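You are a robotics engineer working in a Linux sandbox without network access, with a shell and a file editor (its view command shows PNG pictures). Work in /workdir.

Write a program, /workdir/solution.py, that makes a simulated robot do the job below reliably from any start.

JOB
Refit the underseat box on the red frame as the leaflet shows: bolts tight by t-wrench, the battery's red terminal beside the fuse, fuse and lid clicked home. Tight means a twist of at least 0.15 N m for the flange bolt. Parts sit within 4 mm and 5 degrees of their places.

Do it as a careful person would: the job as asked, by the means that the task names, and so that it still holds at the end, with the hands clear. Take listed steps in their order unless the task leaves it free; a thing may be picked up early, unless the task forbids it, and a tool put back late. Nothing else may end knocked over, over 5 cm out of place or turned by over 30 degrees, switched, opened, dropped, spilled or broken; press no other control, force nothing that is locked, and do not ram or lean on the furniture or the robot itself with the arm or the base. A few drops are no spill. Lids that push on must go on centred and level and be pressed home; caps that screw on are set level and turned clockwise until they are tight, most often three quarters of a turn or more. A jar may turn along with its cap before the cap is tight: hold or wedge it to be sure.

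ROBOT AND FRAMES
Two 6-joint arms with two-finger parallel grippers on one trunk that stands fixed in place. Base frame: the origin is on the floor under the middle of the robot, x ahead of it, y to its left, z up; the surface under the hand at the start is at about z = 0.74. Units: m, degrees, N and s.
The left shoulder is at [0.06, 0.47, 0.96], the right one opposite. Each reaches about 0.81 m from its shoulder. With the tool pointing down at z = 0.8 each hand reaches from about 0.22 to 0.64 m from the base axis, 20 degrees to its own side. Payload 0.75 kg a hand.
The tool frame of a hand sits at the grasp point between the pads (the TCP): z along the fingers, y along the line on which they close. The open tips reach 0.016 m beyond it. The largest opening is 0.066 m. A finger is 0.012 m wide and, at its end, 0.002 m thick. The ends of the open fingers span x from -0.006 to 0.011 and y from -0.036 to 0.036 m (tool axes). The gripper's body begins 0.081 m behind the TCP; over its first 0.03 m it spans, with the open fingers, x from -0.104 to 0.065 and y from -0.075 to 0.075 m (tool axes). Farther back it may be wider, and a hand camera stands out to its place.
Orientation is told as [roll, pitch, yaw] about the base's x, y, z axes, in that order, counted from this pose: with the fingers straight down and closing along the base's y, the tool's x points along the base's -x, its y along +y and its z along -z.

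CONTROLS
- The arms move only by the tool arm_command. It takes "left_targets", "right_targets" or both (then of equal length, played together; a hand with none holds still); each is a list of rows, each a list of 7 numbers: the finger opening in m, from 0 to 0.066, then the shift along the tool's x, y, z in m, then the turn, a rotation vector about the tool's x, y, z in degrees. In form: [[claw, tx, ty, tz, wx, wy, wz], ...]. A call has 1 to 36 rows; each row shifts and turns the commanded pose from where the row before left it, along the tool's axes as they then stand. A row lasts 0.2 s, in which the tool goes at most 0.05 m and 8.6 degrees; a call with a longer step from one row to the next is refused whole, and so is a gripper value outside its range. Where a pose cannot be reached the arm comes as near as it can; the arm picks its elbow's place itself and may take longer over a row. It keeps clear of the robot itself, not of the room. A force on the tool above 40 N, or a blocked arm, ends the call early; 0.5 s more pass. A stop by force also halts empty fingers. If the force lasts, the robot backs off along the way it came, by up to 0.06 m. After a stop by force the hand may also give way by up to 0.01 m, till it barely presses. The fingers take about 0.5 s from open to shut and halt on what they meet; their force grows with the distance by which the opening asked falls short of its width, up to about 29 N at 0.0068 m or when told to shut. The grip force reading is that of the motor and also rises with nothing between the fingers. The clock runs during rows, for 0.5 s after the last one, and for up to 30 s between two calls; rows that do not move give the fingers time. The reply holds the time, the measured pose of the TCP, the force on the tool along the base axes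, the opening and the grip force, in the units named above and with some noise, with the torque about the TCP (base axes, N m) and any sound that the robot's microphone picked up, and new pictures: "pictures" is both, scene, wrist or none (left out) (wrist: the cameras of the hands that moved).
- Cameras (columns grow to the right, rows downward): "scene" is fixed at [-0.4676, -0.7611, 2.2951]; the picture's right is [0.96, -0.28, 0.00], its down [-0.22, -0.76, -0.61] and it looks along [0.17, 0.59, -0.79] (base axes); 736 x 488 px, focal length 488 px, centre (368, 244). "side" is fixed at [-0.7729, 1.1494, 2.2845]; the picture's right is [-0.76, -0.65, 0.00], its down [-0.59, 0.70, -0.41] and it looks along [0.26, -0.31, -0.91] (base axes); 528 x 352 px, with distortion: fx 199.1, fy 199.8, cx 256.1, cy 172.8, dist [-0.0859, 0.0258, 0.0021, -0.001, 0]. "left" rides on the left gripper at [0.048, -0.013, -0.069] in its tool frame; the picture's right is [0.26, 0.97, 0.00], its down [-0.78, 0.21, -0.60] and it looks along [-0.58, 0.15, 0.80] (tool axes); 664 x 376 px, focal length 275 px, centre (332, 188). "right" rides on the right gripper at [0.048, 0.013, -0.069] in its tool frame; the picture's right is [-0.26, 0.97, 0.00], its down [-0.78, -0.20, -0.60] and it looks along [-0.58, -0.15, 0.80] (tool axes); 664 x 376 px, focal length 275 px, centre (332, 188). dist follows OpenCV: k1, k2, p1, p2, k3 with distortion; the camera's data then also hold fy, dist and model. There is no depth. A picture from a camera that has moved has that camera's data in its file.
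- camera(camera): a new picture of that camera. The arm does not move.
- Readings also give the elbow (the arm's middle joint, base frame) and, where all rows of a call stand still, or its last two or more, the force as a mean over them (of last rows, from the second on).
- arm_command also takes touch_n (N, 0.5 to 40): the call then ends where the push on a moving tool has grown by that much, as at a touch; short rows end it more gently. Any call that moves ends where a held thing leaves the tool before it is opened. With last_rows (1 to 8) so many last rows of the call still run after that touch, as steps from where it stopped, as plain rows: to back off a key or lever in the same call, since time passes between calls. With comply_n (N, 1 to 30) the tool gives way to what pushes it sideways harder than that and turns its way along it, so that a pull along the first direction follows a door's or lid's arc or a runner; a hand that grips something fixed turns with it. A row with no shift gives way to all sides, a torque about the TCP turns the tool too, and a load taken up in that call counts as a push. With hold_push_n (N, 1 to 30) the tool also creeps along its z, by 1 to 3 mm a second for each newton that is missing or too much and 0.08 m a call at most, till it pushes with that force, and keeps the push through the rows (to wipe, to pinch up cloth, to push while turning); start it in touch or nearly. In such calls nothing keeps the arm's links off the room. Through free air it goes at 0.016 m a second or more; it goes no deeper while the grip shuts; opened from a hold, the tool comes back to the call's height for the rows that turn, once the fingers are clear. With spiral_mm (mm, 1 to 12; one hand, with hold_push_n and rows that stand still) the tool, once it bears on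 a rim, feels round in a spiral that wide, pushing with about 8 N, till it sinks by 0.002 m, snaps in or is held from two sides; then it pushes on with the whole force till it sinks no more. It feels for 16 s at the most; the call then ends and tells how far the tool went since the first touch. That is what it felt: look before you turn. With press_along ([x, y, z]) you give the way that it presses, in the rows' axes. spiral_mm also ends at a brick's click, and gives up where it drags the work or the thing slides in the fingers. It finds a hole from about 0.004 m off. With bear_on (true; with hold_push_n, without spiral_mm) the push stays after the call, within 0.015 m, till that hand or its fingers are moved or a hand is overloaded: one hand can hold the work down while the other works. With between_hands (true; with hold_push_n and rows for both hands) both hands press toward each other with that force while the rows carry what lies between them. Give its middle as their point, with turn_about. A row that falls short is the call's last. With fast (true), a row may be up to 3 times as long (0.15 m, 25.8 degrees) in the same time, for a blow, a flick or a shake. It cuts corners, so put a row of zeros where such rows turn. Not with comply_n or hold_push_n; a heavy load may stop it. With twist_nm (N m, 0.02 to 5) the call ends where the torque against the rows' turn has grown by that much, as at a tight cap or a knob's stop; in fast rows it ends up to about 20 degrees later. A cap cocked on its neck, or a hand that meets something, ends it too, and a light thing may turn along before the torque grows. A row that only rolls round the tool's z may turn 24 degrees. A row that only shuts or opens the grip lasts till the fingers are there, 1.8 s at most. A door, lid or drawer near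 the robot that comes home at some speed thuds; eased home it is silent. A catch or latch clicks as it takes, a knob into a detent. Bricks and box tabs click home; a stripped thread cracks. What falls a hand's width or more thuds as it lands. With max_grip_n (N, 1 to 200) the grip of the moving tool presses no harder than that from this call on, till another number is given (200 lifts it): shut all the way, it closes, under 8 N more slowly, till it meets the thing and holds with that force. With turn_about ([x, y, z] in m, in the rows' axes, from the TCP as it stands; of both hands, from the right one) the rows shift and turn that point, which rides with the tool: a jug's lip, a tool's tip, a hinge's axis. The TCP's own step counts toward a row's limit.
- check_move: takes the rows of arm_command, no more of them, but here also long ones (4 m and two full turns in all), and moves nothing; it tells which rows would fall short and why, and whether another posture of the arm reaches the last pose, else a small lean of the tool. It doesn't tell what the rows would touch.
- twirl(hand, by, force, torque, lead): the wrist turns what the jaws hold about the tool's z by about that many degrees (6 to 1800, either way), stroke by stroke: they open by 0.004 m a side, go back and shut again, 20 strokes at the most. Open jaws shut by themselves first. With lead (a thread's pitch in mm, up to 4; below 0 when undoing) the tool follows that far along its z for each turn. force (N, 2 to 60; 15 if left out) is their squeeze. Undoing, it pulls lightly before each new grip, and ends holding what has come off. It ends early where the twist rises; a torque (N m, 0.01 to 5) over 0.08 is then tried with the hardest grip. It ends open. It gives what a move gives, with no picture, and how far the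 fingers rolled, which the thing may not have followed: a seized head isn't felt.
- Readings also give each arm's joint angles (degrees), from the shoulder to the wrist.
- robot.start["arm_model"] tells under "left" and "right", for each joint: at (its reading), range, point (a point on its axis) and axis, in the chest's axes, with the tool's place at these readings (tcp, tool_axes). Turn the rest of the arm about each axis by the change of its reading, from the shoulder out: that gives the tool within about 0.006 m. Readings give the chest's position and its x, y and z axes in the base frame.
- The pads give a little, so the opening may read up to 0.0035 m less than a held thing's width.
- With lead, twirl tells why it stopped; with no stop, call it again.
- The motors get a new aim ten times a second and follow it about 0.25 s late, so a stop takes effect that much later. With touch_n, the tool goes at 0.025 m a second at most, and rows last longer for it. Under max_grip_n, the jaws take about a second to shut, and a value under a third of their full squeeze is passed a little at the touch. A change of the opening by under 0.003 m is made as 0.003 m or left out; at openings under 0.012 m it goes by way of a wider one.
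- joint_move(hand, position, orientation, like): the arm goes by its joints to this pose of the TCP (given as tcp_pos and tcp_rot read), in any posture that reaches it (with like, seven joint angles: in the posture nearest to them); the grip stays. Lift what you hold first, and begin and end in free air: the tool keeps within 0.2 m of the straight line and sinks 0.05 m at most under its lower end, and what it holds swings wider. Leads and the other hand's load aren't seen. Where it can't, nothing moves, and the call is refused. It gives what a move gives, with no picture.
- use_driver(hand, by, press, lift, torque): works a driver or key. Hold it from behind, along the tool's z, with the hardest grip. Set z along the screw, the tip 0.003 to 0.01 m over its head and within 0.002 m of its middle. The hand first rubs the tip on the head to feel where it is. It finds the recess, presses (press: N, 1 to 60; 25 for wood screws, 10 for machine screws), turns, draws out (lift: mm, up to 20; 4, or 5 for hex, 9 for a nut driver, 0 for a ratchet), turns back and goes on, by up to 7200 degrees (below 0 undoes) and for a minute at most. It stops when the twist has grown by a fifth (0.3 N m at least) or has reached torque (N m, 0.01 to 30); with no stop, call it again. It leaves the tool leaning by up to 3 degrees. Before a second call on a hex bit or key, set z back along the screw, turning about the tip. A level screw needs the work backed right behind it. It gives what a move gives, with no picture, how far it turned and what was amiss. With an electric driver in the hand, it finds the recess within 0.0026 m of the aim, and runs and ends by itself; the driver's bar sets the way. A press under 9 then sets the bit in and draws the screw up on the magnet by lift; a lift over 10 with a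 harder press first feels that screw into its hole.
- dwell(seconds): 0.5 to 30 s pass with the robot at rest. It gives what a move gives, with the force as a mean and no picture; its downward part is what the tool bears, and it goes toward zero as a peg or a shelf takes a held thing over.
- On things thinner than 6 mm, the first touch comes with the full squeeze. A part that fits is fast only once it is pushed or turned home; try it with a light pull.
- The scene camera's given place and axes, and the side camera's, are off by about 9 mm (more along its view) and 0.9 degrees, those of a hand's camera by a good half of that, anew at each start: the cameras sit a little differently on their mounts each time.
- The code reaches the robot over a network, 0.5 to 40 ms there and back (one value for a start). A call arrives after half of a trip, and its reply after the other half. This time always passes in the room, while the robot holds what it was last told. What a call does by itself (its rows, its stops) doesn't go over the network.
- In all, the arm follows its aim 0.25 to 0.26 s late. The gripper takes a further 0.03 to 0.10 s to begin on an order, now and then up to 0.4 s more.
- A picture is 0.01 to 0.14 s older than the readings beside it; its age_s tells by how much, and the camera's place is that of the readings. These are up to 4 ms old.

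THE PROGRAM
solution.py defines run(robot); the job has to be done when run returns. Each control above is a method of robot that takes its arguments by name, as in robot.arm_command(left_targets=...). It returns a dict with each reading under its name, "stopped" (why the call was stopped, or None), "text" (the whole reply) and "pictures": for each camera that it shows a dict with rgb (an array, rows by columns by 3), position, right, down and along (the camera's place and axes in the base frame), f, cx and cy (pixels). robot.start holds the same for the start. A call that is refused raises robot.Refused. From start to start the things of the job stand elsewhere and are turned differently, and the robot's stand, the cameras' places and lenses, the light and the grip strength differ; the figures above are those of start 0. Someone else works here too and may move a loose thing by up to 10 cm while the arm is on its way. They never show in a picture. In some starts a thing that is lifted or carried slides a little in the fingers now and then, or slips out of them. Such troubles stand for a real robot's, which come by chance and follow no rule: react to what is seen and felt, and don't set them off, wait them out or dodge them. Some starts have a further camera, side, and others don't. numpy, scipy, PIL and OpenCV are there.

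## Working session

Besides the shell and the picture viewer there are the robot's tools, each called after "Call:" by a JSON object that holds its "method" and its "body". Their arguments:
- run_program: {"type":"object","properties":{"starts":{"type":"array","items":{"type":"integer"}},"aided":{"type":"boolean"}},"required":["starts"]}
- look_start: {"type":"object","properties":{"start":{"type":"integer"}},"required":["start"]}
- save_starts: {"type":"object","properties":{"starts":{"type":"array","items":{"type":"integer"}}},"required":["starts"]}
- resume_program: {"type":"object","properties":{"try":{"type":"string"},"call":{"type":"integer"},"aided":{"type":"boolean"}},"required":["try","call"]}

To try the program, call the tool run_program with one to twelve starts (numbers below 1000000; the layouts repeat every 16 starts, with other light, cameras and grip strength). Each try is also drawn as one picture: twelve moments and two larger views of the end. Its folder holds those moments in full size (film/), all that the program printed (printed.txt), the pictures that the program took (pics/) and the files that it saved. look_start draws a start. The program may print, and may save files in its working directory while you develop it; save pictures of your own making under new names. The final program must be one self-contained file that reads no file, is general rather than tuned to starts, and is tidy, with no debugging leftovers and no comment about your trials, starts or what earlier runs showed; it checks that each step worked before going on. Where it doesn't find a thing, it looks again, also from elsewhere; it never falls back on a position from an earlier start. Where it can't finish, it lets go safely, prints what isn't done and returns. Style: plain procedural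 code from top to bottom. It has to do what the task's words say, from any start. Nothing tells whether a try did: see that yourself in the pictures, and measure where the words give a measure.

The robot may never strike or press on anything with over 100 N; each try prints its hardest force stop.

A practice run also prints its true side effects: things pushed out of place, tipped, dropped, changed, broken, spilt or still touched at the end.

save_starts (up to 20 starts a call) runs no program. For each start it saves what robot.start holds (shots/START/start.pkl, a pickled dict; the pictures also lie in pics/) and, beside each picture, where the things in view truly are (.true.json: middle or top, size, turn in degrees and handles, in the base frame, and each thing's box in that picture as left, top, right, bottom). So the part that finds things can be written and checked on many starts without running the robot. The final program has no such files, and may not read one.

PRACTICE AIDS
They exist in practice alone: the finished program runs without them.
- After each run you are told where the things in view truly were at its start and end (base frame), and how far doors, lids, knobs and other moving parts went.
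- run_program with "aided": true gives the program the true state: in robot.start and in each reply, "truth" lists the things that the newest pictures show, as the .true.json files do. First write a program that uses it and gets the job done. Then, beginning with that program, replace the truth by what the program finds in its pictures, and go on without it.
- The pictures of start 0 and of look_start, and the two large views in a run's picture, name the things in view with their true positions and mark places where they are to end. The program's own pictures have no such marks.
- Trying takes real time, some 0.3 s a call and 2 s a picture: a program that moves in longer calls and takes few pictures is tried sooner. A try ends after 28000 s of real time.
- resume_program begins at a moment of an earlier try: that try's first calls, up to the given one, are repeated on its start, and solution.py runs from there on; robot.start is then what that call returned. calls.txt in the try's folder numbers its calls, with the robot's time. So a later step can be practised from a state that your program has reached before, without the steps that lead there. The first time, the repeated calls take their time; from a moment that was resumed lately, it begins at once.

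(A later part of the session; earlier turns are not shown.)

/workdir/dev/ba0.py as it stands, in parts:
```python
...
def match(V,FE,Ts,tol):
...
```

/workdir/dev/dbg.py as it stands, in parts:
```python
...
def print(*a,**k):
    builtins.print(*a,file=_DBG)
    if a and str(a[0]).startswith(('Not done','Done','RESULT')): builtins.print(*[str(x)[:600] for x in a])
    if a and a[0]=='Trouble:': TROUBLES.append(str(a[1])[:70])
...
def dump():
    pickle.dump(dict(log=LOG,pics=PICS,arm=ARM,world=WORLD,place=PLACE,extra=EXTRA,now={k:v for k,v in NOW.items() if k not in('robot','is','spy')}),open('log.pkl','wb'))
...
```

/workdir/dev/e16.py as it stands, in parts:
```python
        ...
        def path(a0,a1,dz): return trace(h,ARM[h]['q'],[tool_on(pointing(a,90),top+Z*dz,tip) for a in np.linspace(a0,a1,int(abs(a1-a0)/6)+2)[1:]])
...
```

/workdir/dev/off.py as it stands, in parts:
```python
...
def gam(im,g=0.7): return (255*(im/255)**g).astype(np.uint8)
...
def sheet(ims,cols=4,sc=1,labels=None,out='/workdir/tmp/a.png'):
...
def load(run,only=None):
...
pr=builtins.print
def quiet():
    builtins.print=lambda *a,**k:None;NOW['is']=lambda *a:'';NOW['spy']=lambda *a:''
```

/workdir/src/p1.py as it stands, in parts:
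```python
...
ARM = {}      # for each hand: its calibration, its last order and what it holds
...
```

View /workdir/tmp/a.png

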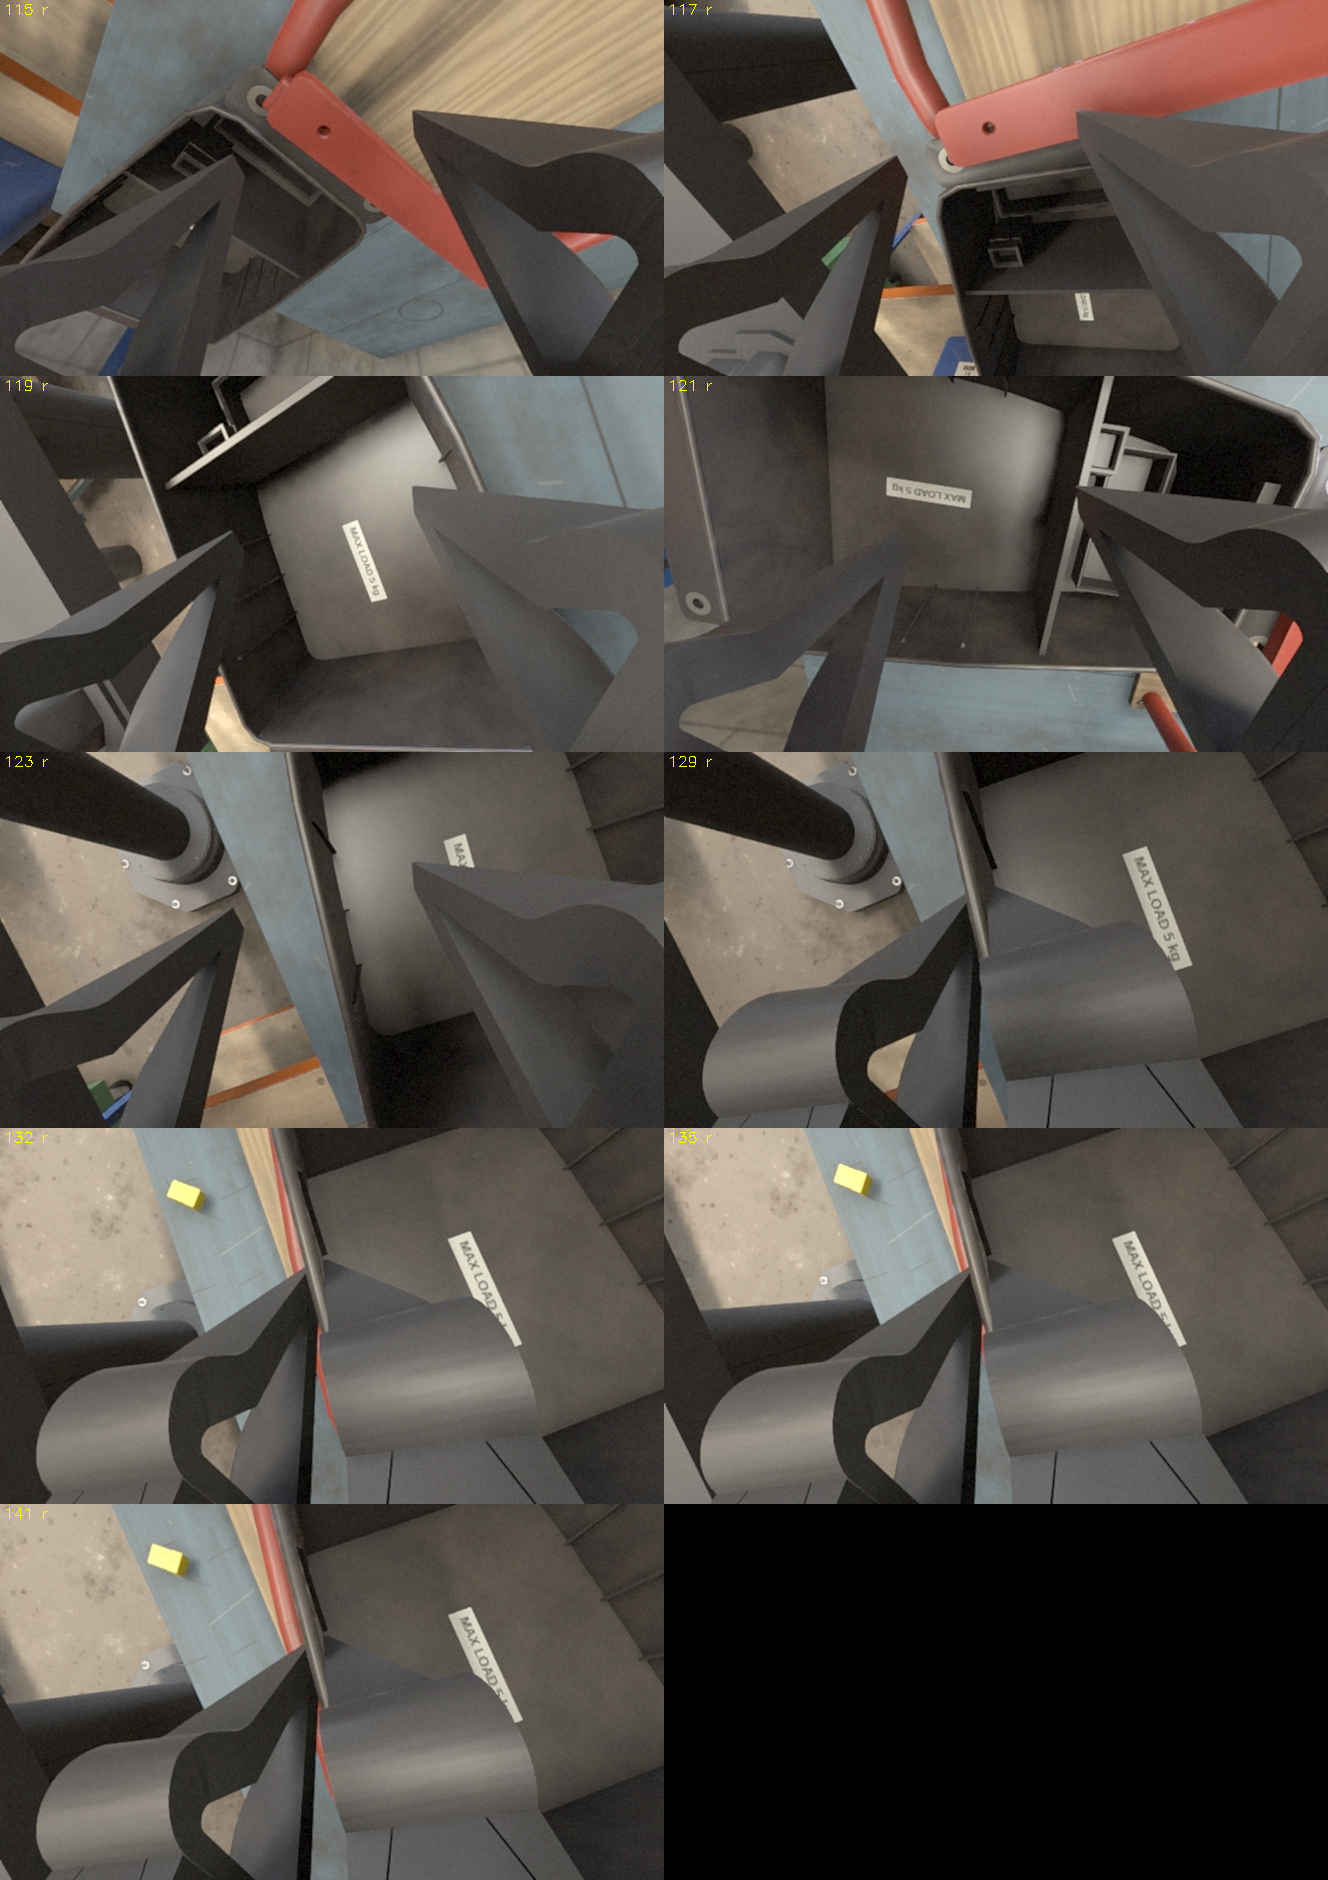

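```bash
cd /workdir; awk '/== step 7/,0' runs/060_start6/debug.txt | grep -v "stroke\|settle" | cut -c1-220 | tail -120
```

```text
== step 7 tightening bolt 1 call 462 t 956.8 cpu 153 pics 151 09:01:02
   wrench [449.7 490.1 747.4] tilt 0.5 az 127.5 yaw 179.7 0.4 | TRUE off [ 4.3  0.7 -0.6] yaw 0 tilt 0
   stand [449.7 491.  739.9] tilt 0.0 az 0.0 yaw -0.4
   wrench [450.6 491.6 747.3] tilt 0.5 az 122.0 yaw 179.7 0.55 | TRUE off [ 5.3  2.1 -0.7] yaw 0 tilt 0
   sweep -108.3425957566587 41.657404243341304
   wrench [499.8 180.9 946.9] tilt 0.4 az 159.9 yaw -173.5 0.44 | TRUE off [ 3.2  0.1 -1.1] yaw 7 tilt 0
   watch [0.2 0.5 0.2] 0.21 [np.float64(0.197)]
   wrench [498.5 183.1 903.8] tilt 0.4 az -169.4 yaw 157.9 0.47 | TRUE off [2.9 1.  0.8] yaw -21 tilt 0
   enter 0 0 0 [-0.8 -0.3  1. ] tilt 0.3 az -17.5 yaw 0.1 | TRUE off [3.5 0.1 0.2] yaw -21 tilt 0
   wrench [497.8 183.  870.2] tilt 0.4 az -90.6 yaw 157.6 0.52 | TRUE off [ 2.8  1.4 -0.8] yaw -22 tilt 1
   wrench [498.1 182.2 871.4] tilt 0.1 az -6.9 yaw -127.4 0.5 | TRUE off [3.2 0.2 0.4] yaw -127 tilt 0
   wrench [498.  181.9 869.7] tilt 0.2 az 49.3 yaw -59.4 0.47 | TRUE off [ 3.2  0.2 -0.3] yaw 121 tilt 0
   wrench [498.  182.7 872.9] tilt 0.8 az -71.3 yaw 6.7 0.5 | TRUE off [ 3.4 -0.4  2.9] yaw 7 tilt 0
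   wrench [498.1 182.3 869.9] tilt 0.2 az 84.8 yaw 79.2 0.49 | TRUE off [ 3.1  0.6 -0.1] yaw -101 tilt 0
   wrench [498.3 181.9 871.2] tilt 0.3 az -73.6 yaw 146.9 0.46 | TRUE off [ 3.4 -0.5  2.2] yaw 147 tilt 0
   wrench [498.6 182.4 871.2] tilt 0.5 az -97.8 yaw -146.3 0.51 | TRUE off [ 3.5 -0.4  2.2] yaw 34 tilt 0
   wrench [498.  182.6 869.9] tilt 0.2 az -54.4 yaw -76.2 0.5 | TRUE off [3.2 0.4 0.9] yaw -75 tilt 0
   wrench [498.2 182.5 868.3] tilt 0.0 az -2.0 yaw -3.5 0.49 | TRUE off [3.2 0.5 0.3] yaw 176 tilt 0
   wrench [497.9 182.7 869.7] tilt 0.3 az -50.7 yaw 63.8 0.49 | TRUE off [3.2 0.3 1.7] yaw 64 tilt 0
   wrench [498.  182.5 869.9] tilt 0.5 az -69.0 yaw 130.9 0.47 | TRUE off [ 3.3 -0.2  1.9] yaw -49 tilt 0
   wrench [498.7 182.  871.2] tilt 0.7 az -80.0 yaw -155.7 0.48 | TRUE off [ 3.9 -1.   3.1] yaw -156 tilt 0
   wrench [498.2 182.6 869.7] tilt 1.7 az -73.4 yaw -89.6 0.49 | TRUE off [ 3.9 -0.7  2.7] yaw 91 tilt 1
   wrench [498.  182.6 868.9] tilt 0.6 az -64.1 yaw -20.6 0.47 | TRUE off [ 3.4 -0.2  1.9] yaw -21 tilt 0
   wrench [498.  182.2 869. ] tilt 0.5 az -45.1 yaw 47.2 0.5 | TRUE off [ 3.4 -0.3  2. ] yaw -133 tilt 0
   wrench [498.  183.1 869. ] tilt 0.6 az -64.7 yaw 112.6 0.45 | TRUE off [3.4 0.3 3. ] yaw 113 tilt 0
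   wrench [498.  182.1 869.8] tilt 0.7 az -61.6 yaw 39.5 0.48 | TRUE off [ 3.5 -0.8  3.7] yaw 40 tilt 0
   wrench [497.7 182.5 867. ] tilt 0.3 az -24.8 yaw 39.3 0.53 | TRUE off [3.1 0.3 1. ] yaw 40 tilt 0
   pulled True 55 55 0.0087 [-0.03, -0.05, 0.21]
   wrench [498.3 182.1 866.2] tilt 0.3 az 132.4 yaw -15.6 0.54 | TRUE off [3.1 0.4 0.2] yaw -15 tilt 0
   tight? 0 55
   pulled True 55 55 0.0087 [-0.11, -0.08, 0.11]
   wrench [497.5 182.6 866.5] tilt 0.3 az 0.5 yaw -69.7 0.51 | TRUE off [2.9 0.6 0.5] yaw -70 tilt 0
   tight? 0 109
   wrench [499.1 181.8 869. ] tilt 0.6 az -103.5 yaw -163.1 0.51 | TRUE off [ 3.9 -1.1  3. ] yaw -163 tilt 0
   wrench [498.4 182.5 867.8] tilt 0.6 az -85.0 yaw -163.6 0.53 | TRUE off [ 3.5 -0.4  1.8] yaw -164 tilt 0
   wrench [498.3 181.9 865.7] tilt 0.1 az 85.2 yaw -163.6 0.51 | TRUE off [ 3.3  0.1 -0.3] yaw -164 tilt 0
   [633 arm_command] stopped in row 6 (left hand): the torque grew by the amount asked; the commanded pose is now the measured one
   pulled False 24 55 0.009 [0.03, 0.03, 0.04]
   wrench [497.9 182.3 866.5] tilt 0.2 az 130.7 yaw 176.2 0.51 | TRUE off [2.8 0.5 0.5] yaw 177 tilt 0
   tight? 1 20
== step 8 tightening bolt 2 call 647 t 1333.9 cpu 160 pics 191 09:04:05
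   sweep -103.169734225214 46.83026577478599
   wrench [596.  184.4 947. ] tilt 0.7 az 167.9 yaw -173.9 0.35 | TRUE off [ 3.  -0.4 -1. ] yaw -174 tilt 1
   watch [ 0.6 -0.4 -0.4] 0.18 [np.float64(0.185)]
   wrench [597.8 182.7 907.2] tilt 1.2 az 163.2 yaw 173.0 0.49 | TRUE off [2.2 1.2 1.2] yaw 173 tilt 1
   enter 0 0 0 [-1.5  1.3  0.8] tilt 0.5 az -63.6 yaw 0.2 | TRUE off [2.6 0.4 0.8] yaw 173 tilt 1
   wrench [598.1 182.7 869.6] tilt 0.2 az 52.8 yaw 173.6 0.55 | TRUE off [ 2.2  0.9 -1.4] yaw 174 tilt 0
   wrench [597.5 182.3 875.2] tilt 1.7 az -64.9 yaw -121.0 0.54 | TRUE off [ 3.5 -1.9  4.2] yaw 60 tilt 0
   wrench [597.9 182.3 871.2] tilt 0.3 az -54.8 yaw -53.1 0.49 | TRUE off [ 3.1 -0.1  1.2] yaw -53 tilt 0
   wrench [597.4 182.7 870.8] tilt 0.5 az -51.7 yaw 15.4 0.52 | TRUE off [2.9 0.1 0.8] yaw -165 tilt 0
   wrench [597.6 182.8 871.7] tilt 0.6 az -55.2 yaw 81.4 0.51 | TRUE off [3.1 0.1 1.7] yaw 82 tilt 0
   wrench [597.4 182.1 870.3] tilt 0.4 az -35.6 yaw 156.4 0.49 | TRUE off [ 2.9 -0.3  1.3] yaw -24 tilt 0
   wrench [597.6 182.1 869.9] tilt 0.4 az -18.4 yaw -137.1 0.53 | TRUE off [ 3.1 -0.1  0.9] yaw -137 tilt 0
   wrench [597.5 182.5 870.8] tilt 0.6 az -49.1 yaw -68.9 0.49 | TRUE off [ 3.1 -0.2  1.8] yaw 110 tilt 0
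   wrench [597.3 182.3 868.6] tilt 0.5 az -12.8 yaw 7.5 0.53 | TRUE off [3.  0.2 0.6] yaw 7 tilt 0
   wrench [597.9 182.1 870.5] tilt 0.5 az -53.1 yaw 84.1 0.5 | TRUE off [ 3.3 -0.5  2.5] yaw -96 tilt 0
   wrench [597.1 181.7 869.4] tilt 0.7 az -22.2 yaw 161.8 0.5 | TRUE off [ 3.1 -0.7  1.4] yaw 162 tilt 0
   wrench [597.9 181.8 871.5] tilt 1.0 az -61.7 yaw -122.7 0.53 | TRUE off [ 3.5 -1.5  3.5] yaw 58 tilt 0
   wrench [598.1 182.2 870.8] tilt 1.3 az -68.5 yaw -43.5 0.45 | TRUE off [ 3.7 -1.4  3.8] yaw -44 tilt 0
   wrench [597.3 182.6 869.5] tilt 0.8 az -50.8 yaw 23.0 0.53 | TRUE off [ 3.  -0.3  2.5] yaw -157 tilt 0
   wrench [597.6 183.  868.8] tilt 0.8 az -52.5 yaw 87.0 0.51 | TRUE off [3.3 0.1 1.8] yaw 87 tilt 0
   wrench [597.8 182.8 870.6] tilt 1.4 az -68.4 yaw 153.5 0.47 | TRUE off [ 3.5 -1.1  4.6] yaw -27 tilt 0
   wrench [597.5 182.6 867. ] tilt 0.5 az -32.6 yaw -143.8 0.55 | TRUE off [3.1 0.2 1. ] yaw -144 tilt 0
   wrench [597.8 182.9 872.6] tilt 1.5 az -67.0 yaw -71.8 0.45 | TRUE off [ 3.6 -1.   6.6] yaw 110 tilt 0
   wrench [596.9 182.6 867.1] tilt 1.0 az -36.5 yaw -149.6 0.54 | TRUE off [ 3.  -0.2  1.1] yaw 30 tilt 0
   wrench [597.  182.2 866.6] tilt 0.7 az -19.1 yaw -149.5 0.51 | TRUE off [ 3.  -0.1  0.6] yaw 30 tilt 0
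   [773 arm_command] stopped in row 6 (left hand): the torque grew by the amount asked; the commanded pose is now the measured one
   pulled False 25 55 0.009 [0.06, 0.0, 0.07]
   wrench [597.1 181.7 864.5] tilt 0.3 az 26.2 yaw -170.8 0.5 | TRUE off [ 2.5 -0.1 -1.5] yaw 10 tilt 0
   tight? 1 21
== step 9 tightening bolt 3 call 786 t 1637.8 cpu 165 pics 221 09:06:31
   wrench [361.9  -1.5 936.4] tilt 0.6 az 167.9 yaw 152.5 0.39 | TRUE off [2.1 0.7 0.4] yaw -27 tilt 0
   wrench [362.6  -1.1 937.1] tilt 0.2 az 175.2 yaw 152.5 0.49 | TRUE off [ 3.2  1.  -0.9] yaw -27 tilt 0
   sweep -39.23216229480103 110.76783770519897
   wrench [ 458.  -183.7  944.2] tilt 1.4 az 36.0 yaw 121.5 0.38 | TRUE off [ 1.6 -0.5 -0.8] yaw -58 tilt 1
   watch [ 1.3 -0.3  1.1] 0.21 [np.float64(0.186)]
   wrench [ 460.6 -180.6  901.8] tilt 0.1 az -71.5 yaw 127.5 0.46 | TRUE off [ 1.7  0.3 -0.2] yaw -52 tilt 1
   enter 0 0 0 [-0.3 -0.4  0.1] tilt 0.4 az 125.9 yaw -0.0 | TRUE off [ 1.1  0.2 -1.4] yaw -52 tilt 0
   wrench [ 461.  -181.8  873.1] tilt 1.2 az 23.2 yaw 125.6 0.53 | TRUE off [2.6 0.8 2. ] yaw -52 tilt 0
   wrench [ 460.8 -181.2  872.3] tilt 0.5 az -42.0 yaw -161.5 0.57 | TRUE off [1.3 0.3 1.3] yaw -161 tilt 0
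   wrench [ 461.  -181.2  868.1] tilt 0.4 az 143.2 yaw -93.0 0.55 | TRUE off [ 0.6  1.1 -1.9] yaw 87 tilt 0
   wrench [ 460.9 -181.4  871.6] tilt 0.5 az -26.7 yaw -27.5 0.54 | TRUE off [1.4 0.3 1.6] yaw -27 tilt 0
   wrench [ 461.  -181.2  869.7] tilt 0.1 az -71.3 yaw 38.6 0.59 | TRUE off [ 1.   0.6 -0.3] yaw -141 tilt 0
   wrench [ 460.4 -181.6  868.8] tilt 0.3 az 53.9 yaw 104.6 0.59 | TRUE off [ 0.7  0.8 -0.2] yaw 105 tilt 0
   wrench [ 460.5 -181.4  869.3] tilt 0.4 az -26.2 yaw 170.8 0.56 | TRUE off [0.9 0.4 0.3] yaw -9 tilt 0
   wrench [ 461.  -181.3  872.6] tilt 1.2 az -35.4 yaw -114.5 0.58 | TRUE off [ 2.4 -0.3  3.6] yaw -114 tilt 0
   wrench [ 460.9 -181.4  869.5] tilt 0.1 az -47.4 yaw -46.4 0.57 | TRUE off [1.  0.4 1.5] yaw 134 tilt 0
   wrench [ 460.4 -180.9  869.3] tilt 0.6 az -37.0 yaw 23.3 0.6 | TRUE off [1.1 0.6 1.3] yaw 23 tilt 0
   wrench [ 460.1 -181.   866.2] tilt 0.2 az 122.9 yaw 92.3 0.57 | TRUE off [-0.   1.2 -1.8] yaw -88 tilt 0
   wrench [ 460.7 -180.9  868.4] tilt 0.2 az 1.3 yaw 166.0 0.57 | TRUE off [0.9 1.1 0.4] yaw 166 tilt 0
   wrench [ 460.4 -180.9  866.5] tilt 0.1 az -51.8 yaw -130.8 0.6 | TRUE off [ 0.5  1.  -0.5] yaw 50 tilt 0
   wrench [ 460.9 -181.1  869.6] tilt 0.9 az -35.9 yaw -65.3 0.59 | TRUE off [2.  0.1 2.5] yaw -65 tilt 0
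   wrench [ 460.7 -181.2  865.9] tilt 0.1 az -51.6 yaw 2.0 0.58 | TRUE off [ 0.7  0.7 -1.1] yaw -177 tilt 0
   wrench [ 461.2 -181.4  866.4] tilt 0.2 az -40.8 yaw 73.5 0.6 | TRUE off [1.4 0.4 0.4] yaw 74 tilt 0
   wrench [ 461.3 -181.5  869. ] tilt 1.2 az -36.8 yaw 138.5 0.53 | TRUE off [ 2.7 -0.5  2.9] yaw -41 tilt 0
   wrench [ 460.6 -181.8  867.6] tilt 0.8 az -23.4 yaw -152.9 0.58 | TRUE off [ 1.7 -0.3  1.6] yaw -153 tilt 0
   wrench [ 460.6 -181.2  869.4] tilt 1.3 az -32.2 yaw 149.4 0.58 | TRUE off [ 2.1 -0.2  3.4] yaw 150 tilt 0
   wrench [ 461.3 -181.8  865.9] tilt 0.3 az 121.5 yaw 149.3 0.59 | TRUE off [ 1.   0.6 -0.1] yaw 150 tilt 0
   wrench [ 462.6 -180.6  904.9] tilt 1.9 az -83.2 yaw -141.3 0.22 | TRUE off [ 10.9  22.7 -10.1] yaw -159 tilt 20
   watch [ 0.4  1.1 -0.5] 0.27 [np.float64(0.196)]
   wrench [ 467.3 -171.7  897.9] tilt 5.8 az -113.3 yaw -145.7 0.16 | TRUE off [15.  22.6 -9.5] yaw -163 tilt 22
 ['traced', 'tighten', 'engage', 'watch_socket', 'check_wrench', 'see_wrench']
Trouble: the wrench is not seen
   sweep -39.23216229480103 110.76783770519897
   wrench [ 462.  -180.1  939.4] tilt 2.5 az 37.4 yaw 175.3 0.17 | none
 ['traced', 'tighten', 'engage', 'watch_bar', 'check_wrench', 'see_wrench']
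Trouble: the wrench is not seen
   sweep -39.23216229480103 110.76783770519897
   wrench [ 459.9 -180.9  939.6] tilt 1.6 az 173.1 yaw -177.9 0.18 | TRUE off [ 17.6  13.4 -13.4] yaw 172 tilt 22
 ['traced', 'tighten', 'engage', 'watch_bar', 'check_wrench', 'see_wrench']
Trouble: the wrench is not seen
== step -1 end call 947 t 1990.1 cpu 173 pics 265 09:09:32
Not done: tightening bolt 3, tightening bolt 4, the wrench back in its stand, the battery, the fuse, the lid
RESULT t 1991.0 cpu 173 calls 948 pics 265 troubles ['the wrench is not seen', 'the wrench is not seen', 'the wrench is not seen']
```

```bash
cd /workdir; grep -v "speck" runs/060_start11/debug.txt | cut -c1-260 | awk '/== step 2/,0' | head -70; grep "speck" runs/060_start11/debug.txt | head -14 | cut -c1-200
```

```text
== step 2 lining up the box call 205 t 427.4 cpu 109 pics 75 08:56:40
   ring [ 1.2 -0.2 -0.9] 0.49
   ring [ 1.   0.2 -0.2] 0.48
   line up {np.float64(-1.0): array([-1.2,  0.2,  0. ]), np.float64(1.0): array([-1. , -0.2,  0. ])}
   box [493.9 -50.1 753.2] tilt 0.3 az -8.5 yaw -90.2 0.47 | none
   settle True 2 [0.6 0.2 0.3] [ 0.2 -0.3 -0.1]
   settle True 0 [ 0.4 -0.2  1. ] [-0.  -0.2 -0. ]
   settle False 5 [-1.2  0.2 -0. ] [0.2 0.6 0.1]
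   ring [-0.3  0.2 -0.1] 0.5
   ring [-0.1  0.4 -0.5] 0.48
   line up {np.float64(-1.0): array([ 0.3, -0.2,  0. ]), np.float64(1.0): array([ 0.1, -0.4,  0. ])}
== step 3 starting bolt 1 call 253 t 520.1 cpu 110 pics 90 08:57:18
   ring [-1.9  0.7  0. ] 0.5
   see bolt 1 [460.1 187.3 745.9] tilt 105.2 az 42.4 yaw 157.4 0.57 | TRUE off [-0.3 -1.  -1. ] yaw 104 tilt 106
   see battery [635.4 205.9 739.7] tilt 0.1 az 120.0 yaw 60.7 0.49 | TRUE off [ 0.4 -0.1 -4. ] yaw 61 tilt 0
   see lid [582.8 335.8 740.5] tilt 0.2 az 73.0 yaw -89.6 0.48 | TRUE off [-0.2 -1.   0.5] yaw -90 tilt 0
   pre bolt 1 left [467.  193.7 755.7] tilt 137.8 az -137.6 yaw 42.4 [-0.6  0.3 -0.1] 0.31 | TRUE off [-0.9 -0.7 -1. ] yaw 104 tilt 106
   settle True 1 [0.5 0.2 0.5] [ 0.1 -0.2  0.1]
   settle True 0 [-0.1  0.   0.1] [-0.1 -0.1 -0. ]
   hold bolt 1 [-0.6 -0.1 -0.3] tilt 1.6 az 128.0 yaw 0.0 0.37 0.0126 tilt 104 | TRUE off [-1.4 -0.8 -1.4] yaw 107 tilt 105
   hold bolt 1 [-0.4  0.1 -1.2] tilt 2.0 az -70.7 yaw 0.0 0.45 0.0126 tilt 2 | TRUE off [ 0.  -0.6 -0.3] yaw 72 tilt 3
   settle True 1 [-0.3  0.   0.6] [ 0.1 -0.  -0.1]
   [283 arm_command] stopped in row 5 (left hand): the held thing left the tool; the commanded pose is now the measured one
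 ['traced', 'start_bolt', 'enter', 'line', 'follow', 'send']
Trouble: the left arm was stopped in row 5 (left hand): the held thing left the tool; the commanded pose is now the measured one
   ring [-1.7  0.5 -0.1] 0.33
 ['traced', 'start_bolt', 'fetch', 'locate', 'seek']
Trouble: the bolt 1 was not found
   ring [-2.   0.8 -0.2] 0.32
 ['traced', 'start_bolt', 'fetch', 'locate', 'seek']
Trouble: the bolt 1 was not found
== step -1 end call 576 t 1230.6 cpu 209 pics 234 09:03:45
Not done: starting bolt 1, starting bolt 2, starting bolt 3, starting bolt 4, tightening bolt 1, tightening bolt 2, tightening bolt 3, tightening bolt 4, the wrench back in its stand, the battery, the fuse, the lid
RESULT t 1232.4 cpu 209 calls 578 pics 234 troubles ['the right arm was stopped in row 3 (right hand): the force on the tool', 'the left arm was stopped in row 5 (left hand): the held thing left the', 'the bolt 1 was not found', 'the bolt 1 was not found']
   speck fuse [307. 359. 751.] [292.6 349.6 746.6] tilt 88.2 az 37.8 yaw 54.0 0.6 | TRUE off [-1.  -0.  -0.8] yaw -142 tilt 87
   speck bolt 1 [429. 348. 749.] [427.5 347.  745.3] tilt 63.4 az 12.1 yaw 50.2 0.54 | TRUE off [ 0.1 -0.1 -1. ] yaw -48 tilt 65
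   speck bolt 1 [362. 396. 749.] [360.8 393.2 749.6] tilt 177.2 az 98.5 yaw -28.4 0 | none
   speck bolt 1 [406. 196. 749.] [395.6 185.5 755.3] tilt 106.0 az -0.0 yaw 115.5 0.0 | none
   speck bolt 1 [460. 221. 749.] [460.1 221.1 747. ] tilt 106.0 az -63.8 yaw 53.0 0.52 | TRUE off [-1.2  0.6  0.2] yaw -127 tilt 106
   speck bolt 1 [ 426. -388.  749.] [ 420.1 -377.7  750. ] tilt 103.3 az -2.1 yaw 108.8 0.33 | none
   speck bolt 1 [ 248. -604.  749.] [ 249.6 -601.9  746.6] tilt 66.3 az 92.4 yaw 127.5 0.23 | none
   speck bolt 1 [358. 285. 749.] [361.3 284.2 755.4] tilt 99.5 az -17.1 yaw 156.6 0.46 | TRUE off [0.8 0.3 0.5] yaw -17 tilt 100
   speck bolt 1 [460. 189. 749.] [459.3 188.4 746.9] tilt 101.6 az 37.1 yaw 146.3 0.56 | TRUE off [-1.1  0.1 -0. ] yaw 104 tilt 106
   speck bolt 1 [407. 197. 749.] [395.7 185.9 755.3] tilt 106.0 az 0.0 yaw 115.6 0.0 | none
   speck bolt 1 [387. 225. 749.] [376.2 214.4 769.3] tilt 106.0 az 0.0 yaw 115.5 0.0 | none
   speck bolt 1 [378. 213. 749.] [367.1 202.4 769.3] tilt 105.9 az 0.1 yaw 115.6 0.0 | none
   speck bolt 1 [357. 192. 749.] [360.6 189.9 746.5] tilt 97.9 az 90.3 yaw -94.1 0 | none
   speck bolt 1 [375. 221. 749.] [385.9 222.2 757. ] tilt 178.9 az -137.1 yaw -67.4 0 | none
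```

```bash
cd /workdir; export OMP_NUM_THREADS=1; sed -n '/== step 1/,/== step 2/p' runs/060_start11/debug.txt | cut -c1-230; cat dev/last.py; sed -n 275,300p runs/060_start11/calls.txt; cat dev/stops.py
```

```text
== step 1 the box on the frame call 113 t 247.2 cpu 87 pics 52 08:54:45
   ring [ 0.4  0.2 -0.2] 0.29
   ring [ 0.2 -0.7 -1. ] 0.36
   see box [ 426.6 -434.2  738.6] tilt 0.0 az -168.2 yaw 88.0 0.48 | none
   pre box right [ 527.3 -421.   836.1] tilt 175.5 az 172.2 yaw -97.6 [-1.5  0.8  0.1] 0.5 | none
   settle True 0 [-0.4 -0.   0.9] [ 0.1 -0.2  0. ]
   settle False 2 [-1.4  0.  -1.5] [ 0.1 -0.4 -0.1]
   hold box [-5.6 -6.5 -8.7] tilt 4.7 az 65.3 yaw 0.6 0.29 0.0033 tilt 5 | TRUE off [-2.9  4.7 28.8] yaw 88 tilt 12
   hold box [1.5 2.  1.4] tilt 0.9 az -67.2 yaw -1.0 0.19 0.0036 tilt 1 | none
   settle True 0 [-1.  -0.2  0.1] [ 0.  -0.   0.2]
   box at 0.135 [  0.2  -1.  135.1] tilt 0.0 az -36.7 yaw 0.2 strain 11.424001095716866
   hold box [-0.8  1.5  1.2] tilt 0.8 az -75.1 yaw 0.6 0.18 0.0036 tilt 1 | TRUE off [-1.3 -8.9 18.8] yaw -89 tilt 16
   settle True 0 [-0.5 -0.9  2. ] [0.1 0.1 0.2]
   box at 0.122 [  0.8  -0.6 124. ] tilt 0.2 az 43.4 yaw 0.2 strain 11.471030091475317
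   hold box [-0.7  1.3  1.4] tilt 0.8 az -69.0 yaw 0.3 0.16 0.0036 tilt 1 | TRUE off [  1.1 -10.9  21.7] yaw -88 tilt 16
   settle True 2 [ 1.3 -0.5  2.7] [ 0. -0. -0.]
   box at 0.075 [ 0.5  1.4 77.7] tilt 0.1 az -54.4 yaw -0.0 strain 11.59730829407428
   [154 arm_command] stopped in row 3 (right hand): the force on the tool passed its limit at 45 N (the readings are from after the stop); the commanded pose is now the measured one
 ['traced', 'fit_box', 'settle', 'settle', 'send']
Trouble: the right arm was stopped in row 3 (right hand): the force on the tool passed its limit at 45 N (the readings are from after the stop); the commanded pose is now the measured one
   put down box [ 556.7 -375.4  740. ] tilt 0.0 az 0.0 yaw 0.0
   see box [ 559.  -377.7  739.5] tilt 0.1 az 95.4 yaw 0.5 0.56 | none
   pre box right [ 576.6 -477.6  837.1] tilt 175.6 az 84.7 yaw 174.9 [-0.6  1.5 -0.1] 0.51 | none
   settle True 1 [ 0.3 -0.5  0.9] [-0.   0.3 -0.1]
   settle True 2 [ 0.5 -0.  -0.3] [0.1 0.3 0. ]
   hold box [  1.8 -10.5 -11.8] tilt 7.6 az 94.7 yaw -0.4 0.38 0.0039 tilt 8 | none
   hold box [-1.   1.1 -0.2] tilt 0.2 az -169.3 yaw 1.1 0.3 0.0039 tilt 0 | none
   settle True 0 [-0.5  0.8  1.9] [0.3 0.  0.1]
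   box at 0.135 [ -1.1  -0.6 136.9] tilt 0.3 az 6.2 yaw 0.1 strain 11.09340503200966
   hold box [-1.1  1.5  1.1] tilt 0.8 az -60.8 yaw 0.1 0.33 0.0039 tilt 1 | TRUE off [ 1.2  0.9 27.4] yaw -89 tilt 1
   settle False 4 [-0.4  2.2 -1.8] [0.  0.  0.2]
   box at 0.122 [ -2.2  -0.4 120.2] tilt 0.0 az 39.4 yaw 0.2 strain 11.188129750318469
   hold box [-1.4  0.6  1. ] tilt 0.4 az -48.7 yaw 0.2 0.33 0.0039 tilt 0 | TRUE off [ 2.2  4.  21.5] yaw -90 tilt 0
   settle True 2 [ 0.6 -0.2 -1.3] [-0.2  0.   0.4]
   box at 0.075 [ 0.4  0.6 73.7] tilt 0.2 az 169.7 yaw 0.4 strain 11.241797397047202
   settle True 4 [1.  0.4 1. ] [-0.1 -0.1  0.5]
   box at 0.03 [-0.4  1.1 31. ] tilt 0.1 az -141.5 yaw 0.5 strain 11.327690337970585
   box [493.8 -50.1 753.3] tilt 0.3 az 32.5 yaw -90.1 0.52 | none
== step 2 lining up the box call 205 t 427.4 cpu 109 pics 75 08:56:40
"last.py RUN [n] : the large views of the end of some runs"
import sys,cv2,numpy as np
ims=[cv2.imread('/workdir/runs/%s/film.png'%r)[600:,:] for r in sys.argv[1:]]
cv2.imwrite('/workdir/tmp/a.png',np.vstack(ims))
275 568.8 s arm_command
276 570.5 s arm_command
277 570.5 s camera
278 578.7 s arm_command
279 579.8 s arm_command
280 579.8 s camera
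281 581.5 s arm_command
282 582.6 s arm_command
283 584.3 s arm_command
284 585.0 s joint_move
285 586.2 s arm_command
286 592.2 s arm_command
287 593.1 s arm_command
288 596.9 s arm_command
289 597.0 s camera
290 599.1 s arm_command
291 599.1 s camera
292 602.5 s arm_command
293 602.5 s camera
294 604.6 s arm_command
295 604.6 s camera
296 607.2 s arm_command
297 607.2 s camera
298 613.0 s arm_command
299 613.0 s camera
300 616.7 s arm_command
"stops.py RUN [max]: the calls that were stopped, with their rows as joints"
import sys;sys.path.insert(0,'/workdir/dev')
from off import *
np.set_printoptions(precision=1)
for run in sys.argv[1].split(','):
    V,L=load(run,lambda v:False);k=0
    for i,(n,kw,r) in enumerate(L):
        if r.get('stopped') and 'torque' not in r['stopped']:
            k+=1
            if k>int(sys.argv[2]): break
            h='left' if 'left_targets' in kw else 'right';p=next(x[2] for x in L[i-1::-1] if 'left_tcp_pos' in x[2])
            print(run,i+1,r['stopped'][:60],'rows',len(kw[h+'_targets']))
            for x in(p,r): print('   ',x['t'],x[h+'_tcp_pos'],x[h+'_tcp_rot'],'F',x[h+'_wrist_force'],'M',x[h+'_ft_torque'],np.delete(x[h+'_joint angles'],2)*JOINT_SIGN[h])
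            NOW['read']=p;q=joints(h);T=fk(h,aim(h,q))
            for row in kw[h+'_targets'][:int(r['stopped'].split('row ')[1].split()[0])+1][:24]:
                T=T@twist(np.r_[np.array(row[1:4])*1000,row[4:]]);q2=ik(h,T,q,-20)
                if q2 is not None: q=q2
                print('       ',T[:3,3]*1000,q)
```

View /workdir/runs/060_start11/film.png

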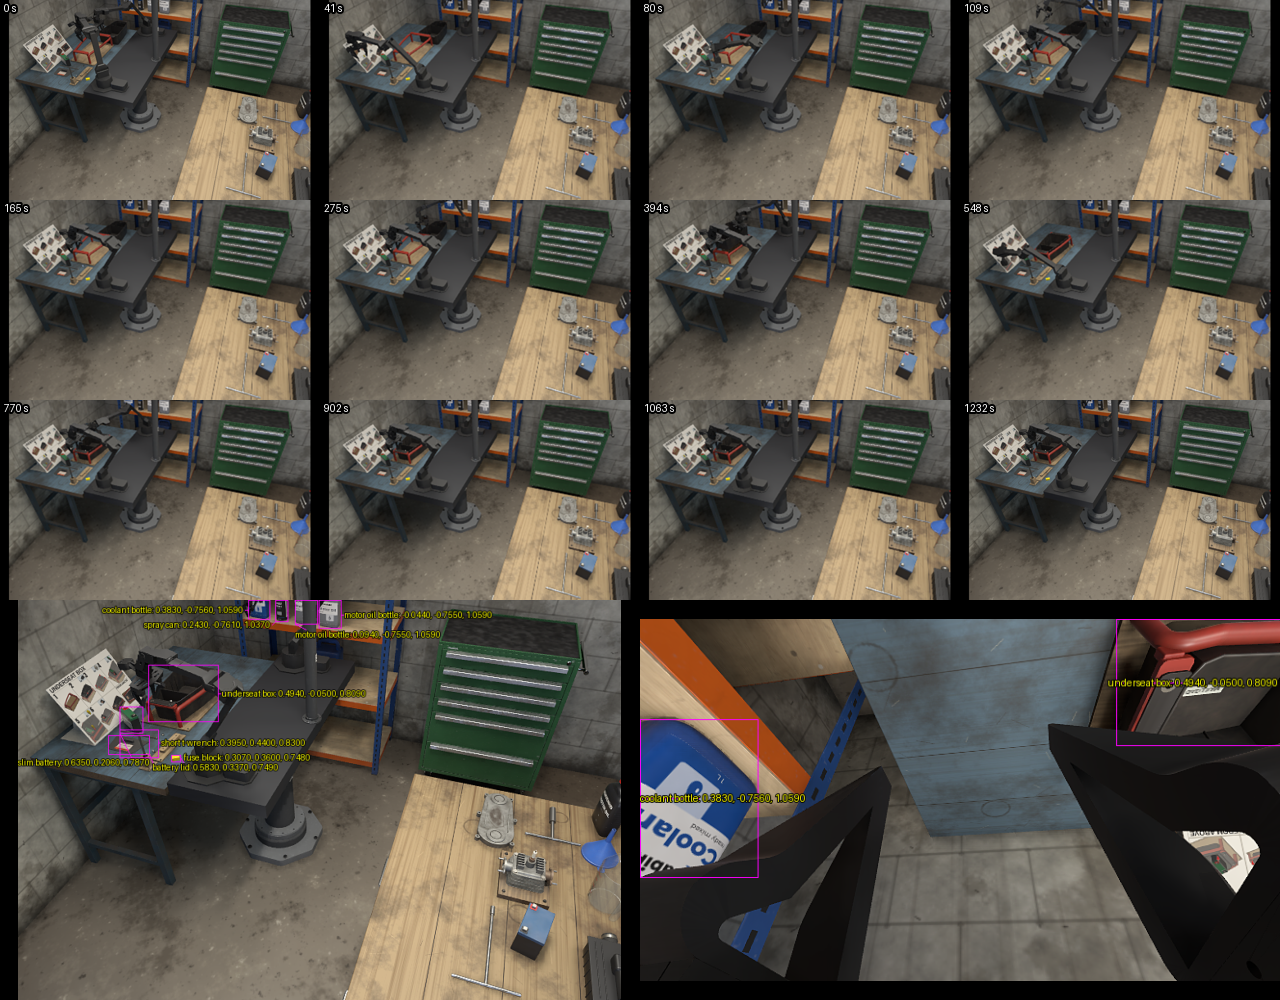

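```bash
cd /workdir; export OMP_NUM_THREADS=1; cat > tmp/h1.py <<'E'
import sys;sys.path.insert(0,'/workdir/dev')
from off import *
quiet()
V,L=load('060_start11',lambda v:278<v['call']<302)
seen=set()
for v in V:
    if v['call']>270:
        for t in v['truth'] or []:
            if t['name']=='flange bolt':
                k=(tuple(t['centre']),t['tilt'])
                if k not in seen: seen.add(k);pr(v['call'],t['centre'],t['tilt'])
S=[v for v in V if 278<v['call']<302]
sheet([gam(v['rgb']) for v in S],3,0.7,[v['call'] for v in S])
for i in range(280,286): pr(i+1,L[i][0],L[i][2].get('heard'),L[i][2].get('left_finger_gap'))
E
python tmp/h1.py
```

```text
271 [0.461, 0.221, 0.747] 106
271 [0.46, 0.188, 0.747] 106
277 [0.459, 0.188, 0.777] 105
280 [0.443, 0.133, 0.896] 3
289 [0.36, 0.284, 0.755] 100
289 [0.446, 0.125, 0.87] 60
293 [0.427, 0.347, 0.746] 65
281 arm_command None 0.0126
282 arm_command None 0.0126
283 arm_command None 0.0
284 joint_move None 0.0
285 arm_command None 0.012
286 arm_command None 0.012
```

View /workdir/tmp/a.png

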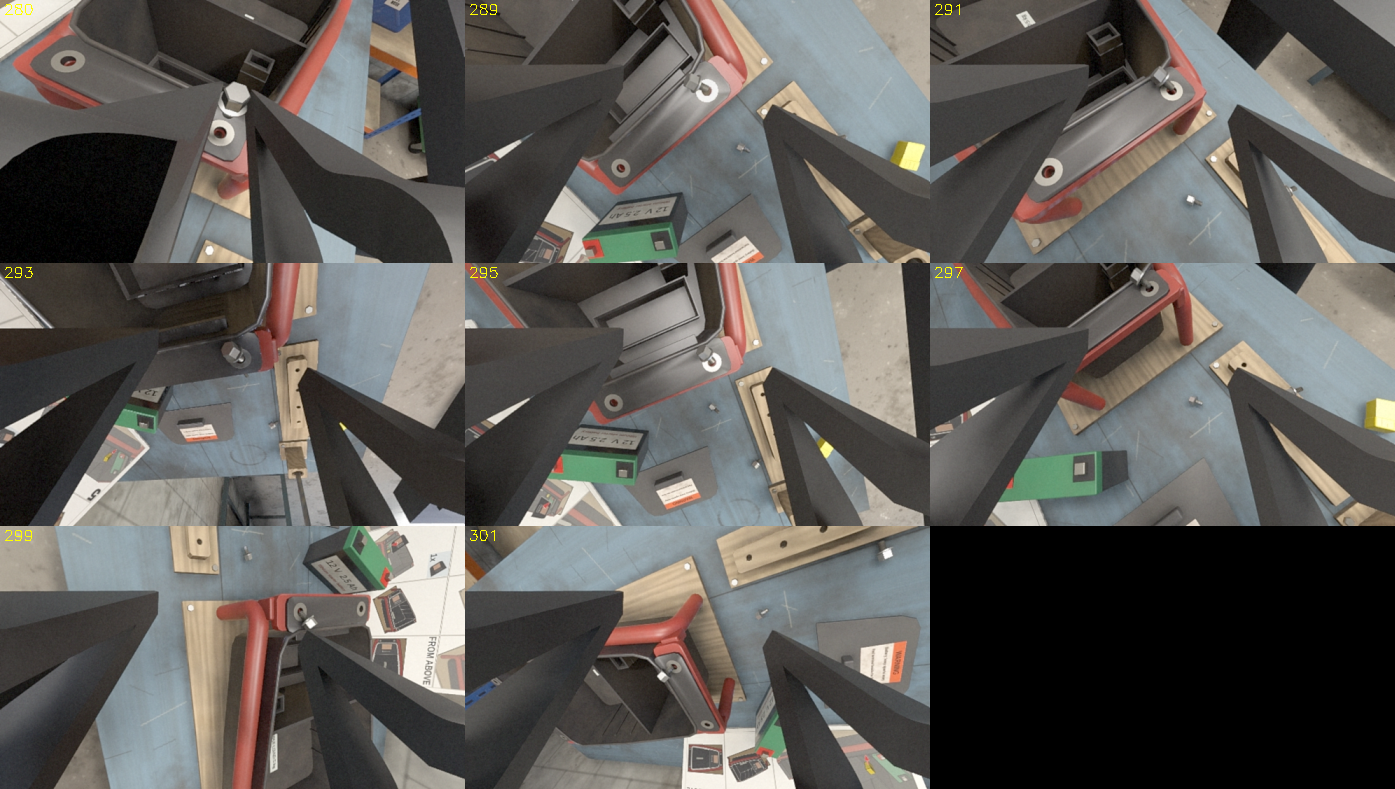

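```bash
cd /workdir; grep -l "left the tool" runs/*/debug.txt; grep -B3 "\] stopped.*left the tool" runs/*/debug.txt | cut -c1-220 | grep -v settle | tail -30; echo; python - <<'E'
import glob,re
import numpy as np
for f in sorted(glob.glob('/workdir/runs/0[56]*/debug.txt')):
    out=[]
    for l in open(f):
        m=re.match(r'   hold (\w+)( \d)? \[(.*?)\] tilt ([\d.]+) az \S+ yaw (\S+) (\S+) (\S+) tilt (\d+) (.*)',l)
        if m:
            t=re.search(r'TRUE off \[(.*?)\] yaw \S+ tilt (\d+)',m[9])
            d=np.array(m[3].split(),float)
            if t and abs(int(t[2])-int(m[8]))>4 or float(m[4])>(8 if m[1]=='box' else 5) or float(m[6])<0.2: out.append('%s d%.0f sw%s sc%s est%s true%s'%(m[1],np.linalg.norm(d),m[4],m[6],m[8],t and t[2]))
    if out: print(f.split('/')[-2],out)
E
```

```text
runs/060_start11/debug.txt
runs/060_start11/debug.txt-   hold bolt 1 [-0.6 -0.1 -0.3] tilt 1.6 az 128.0 yaw 0.0 0.37 0.0126 tilt 104 | TRUE off [-1.4 -0.8 -1.4] yaw 107 tilt 105
runs/060_start11/debug.txt-   hold bolt 1 [-0.4  0.1 -1.2] tilt 2.0 az -70.7 yaw 0.0 0.45 0.0126 tilt 2 | TRUE off [ 0.  -0.6 -0.3] yaw 72 tilt 3
runs/060_start11/debug.txt:   [283 arm_command] stopped in row 5 (left hand): the held thing left the tool; the commanded pose is now the measured one

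052_start1 ['bolt d0 sw3.7 sc0.39 est100 true106', 'bolt d1 sw7.0 sc0.42 est100 true104', 'bolt d2 sw6.4 sc0.35 est98 true94', 'bolt d1 sw8.6 sc0.38 est8 true5']
052_start2 ['box d24 sw10.3 sc0.45 est11 trueNone', 'box d27 sw12.2 sc0.28 est12 true7', 'bolt d0 sw5.8 sc0.48 est100 true104']
052_start3 ['bolt d0 sw7.8 sc0.34 est100 true104', 'bolt d1 sw5.2 sc0.4 est101 true102']
052_start6 ['bolt d1 sw6.5 sc0.41 est102 true103']
052_start7 ['box d19 sw8.3 sc0.59 est8 trueNone']
059_start2 ['box d17 sw8.6 sc0.56 est9 trueNone']
059_start7 ['box d19 sw8.5 sc0.63 est9 trueNone', 'fuse d8 sw12.0 sc0.53 est12 true0', 'fuse d2 sw1.5 sc0.51 est2 true10', 'fuse d1 sw1.9 sc0.56 est2 true11']
059_start8 ['box d2 sw0.8 sc0.36 est1 true6']
059_start9 ['box d5 sw1.0 sc0.48 est1 true6', 'fuse d1 sw0.8 sc0.4 est1 true7']
060_start10 ['box d24 sw10.7 sc0.36 est11 trueNone', 'box d1 sw0.1 sc0.36 est0 true6', 'box d3 sw1.2 sc0.38 est1 true6', 'bolt d1 sw1.2 sc0.37 est95 true101', 'bolt d1 sw4.4 sc0.38 est96 true101']
060_start11 ['box d12 sw4.7 sc0.29 est5 true12', 'box d3 sw0.9 sc0.19 est1 trueNone', 'box d2 sw0.8 sc0.18 est1 true16', 'box d2 sw0.8 sc0.16 est1 true16']
060_start13 ['bolt d1 sw5.6 sc0.35 est103 true105']
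060_start2 ['bolt d1 sw6.6 sc0.43 est100 true102']
060_start4 ['bolt d0 sw5.1 sc0.4 est103 true106', 'bolt d1 sw7.5 sc0.43 est99 true98']
060_start5 ['box d5 sw0.5 sc0.55 est1 true9']
```

```bash
cd /workdir; export OMP_NUM_THREADS=1; cat > tmp/h2.py <<'E'
# dataset of in-hand pictures: run, view, name (by the log order), truth
import sys,re;sys.path.insert(0,'/workdir/dev')
from off import *
quiet()
D=[]
for d in sorted(glob.glob('/workdir/runs/05[2-9]*')+glob.glob('/workdir/runs/06*')):
    run=d.split('/')[-1]
    try: V,L=load(run,lambda v:0.0025<v['gap']<0.005)
    except Exception as e: pr(run,e);continue
    for v in V:
        if 'rgb' in v:
            t=[t for t in v['truth'] or [] if t['name']=='underseat box']
            D.append(dict(v,run=run,mount=ARM[v['hand']]['mount'].copy(),true=t[0] if t else None))
pickle.dump(D,open('/workdir/tmp/heldbox.pkl','wb'))
pr(len(D),sum(v['true'] is not None for v in D))
S=[];runs=set()
for v in D:
    if v['true'] and v['run'] not in runs: runs.add(v['run']);S.append(v)
pr(S[0]['true'])
sheet([gam(v['rgb']) for v in S[-16:]],4,0.5,['%s %d t%d'%(v['run'],v['call'],v['true']['tilt']) for v in S[-16:]])
E
python tmp/h2.py
```

```text
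89 89
{'name': 'underseat box', 'centre': [0.56, -0.476, 0.819], 'size': [0.393, 0.23, 0.11], 'yaw': -5.0, 'tilt': 7, 'foot_top_z': [0.75, 0.888]}
```

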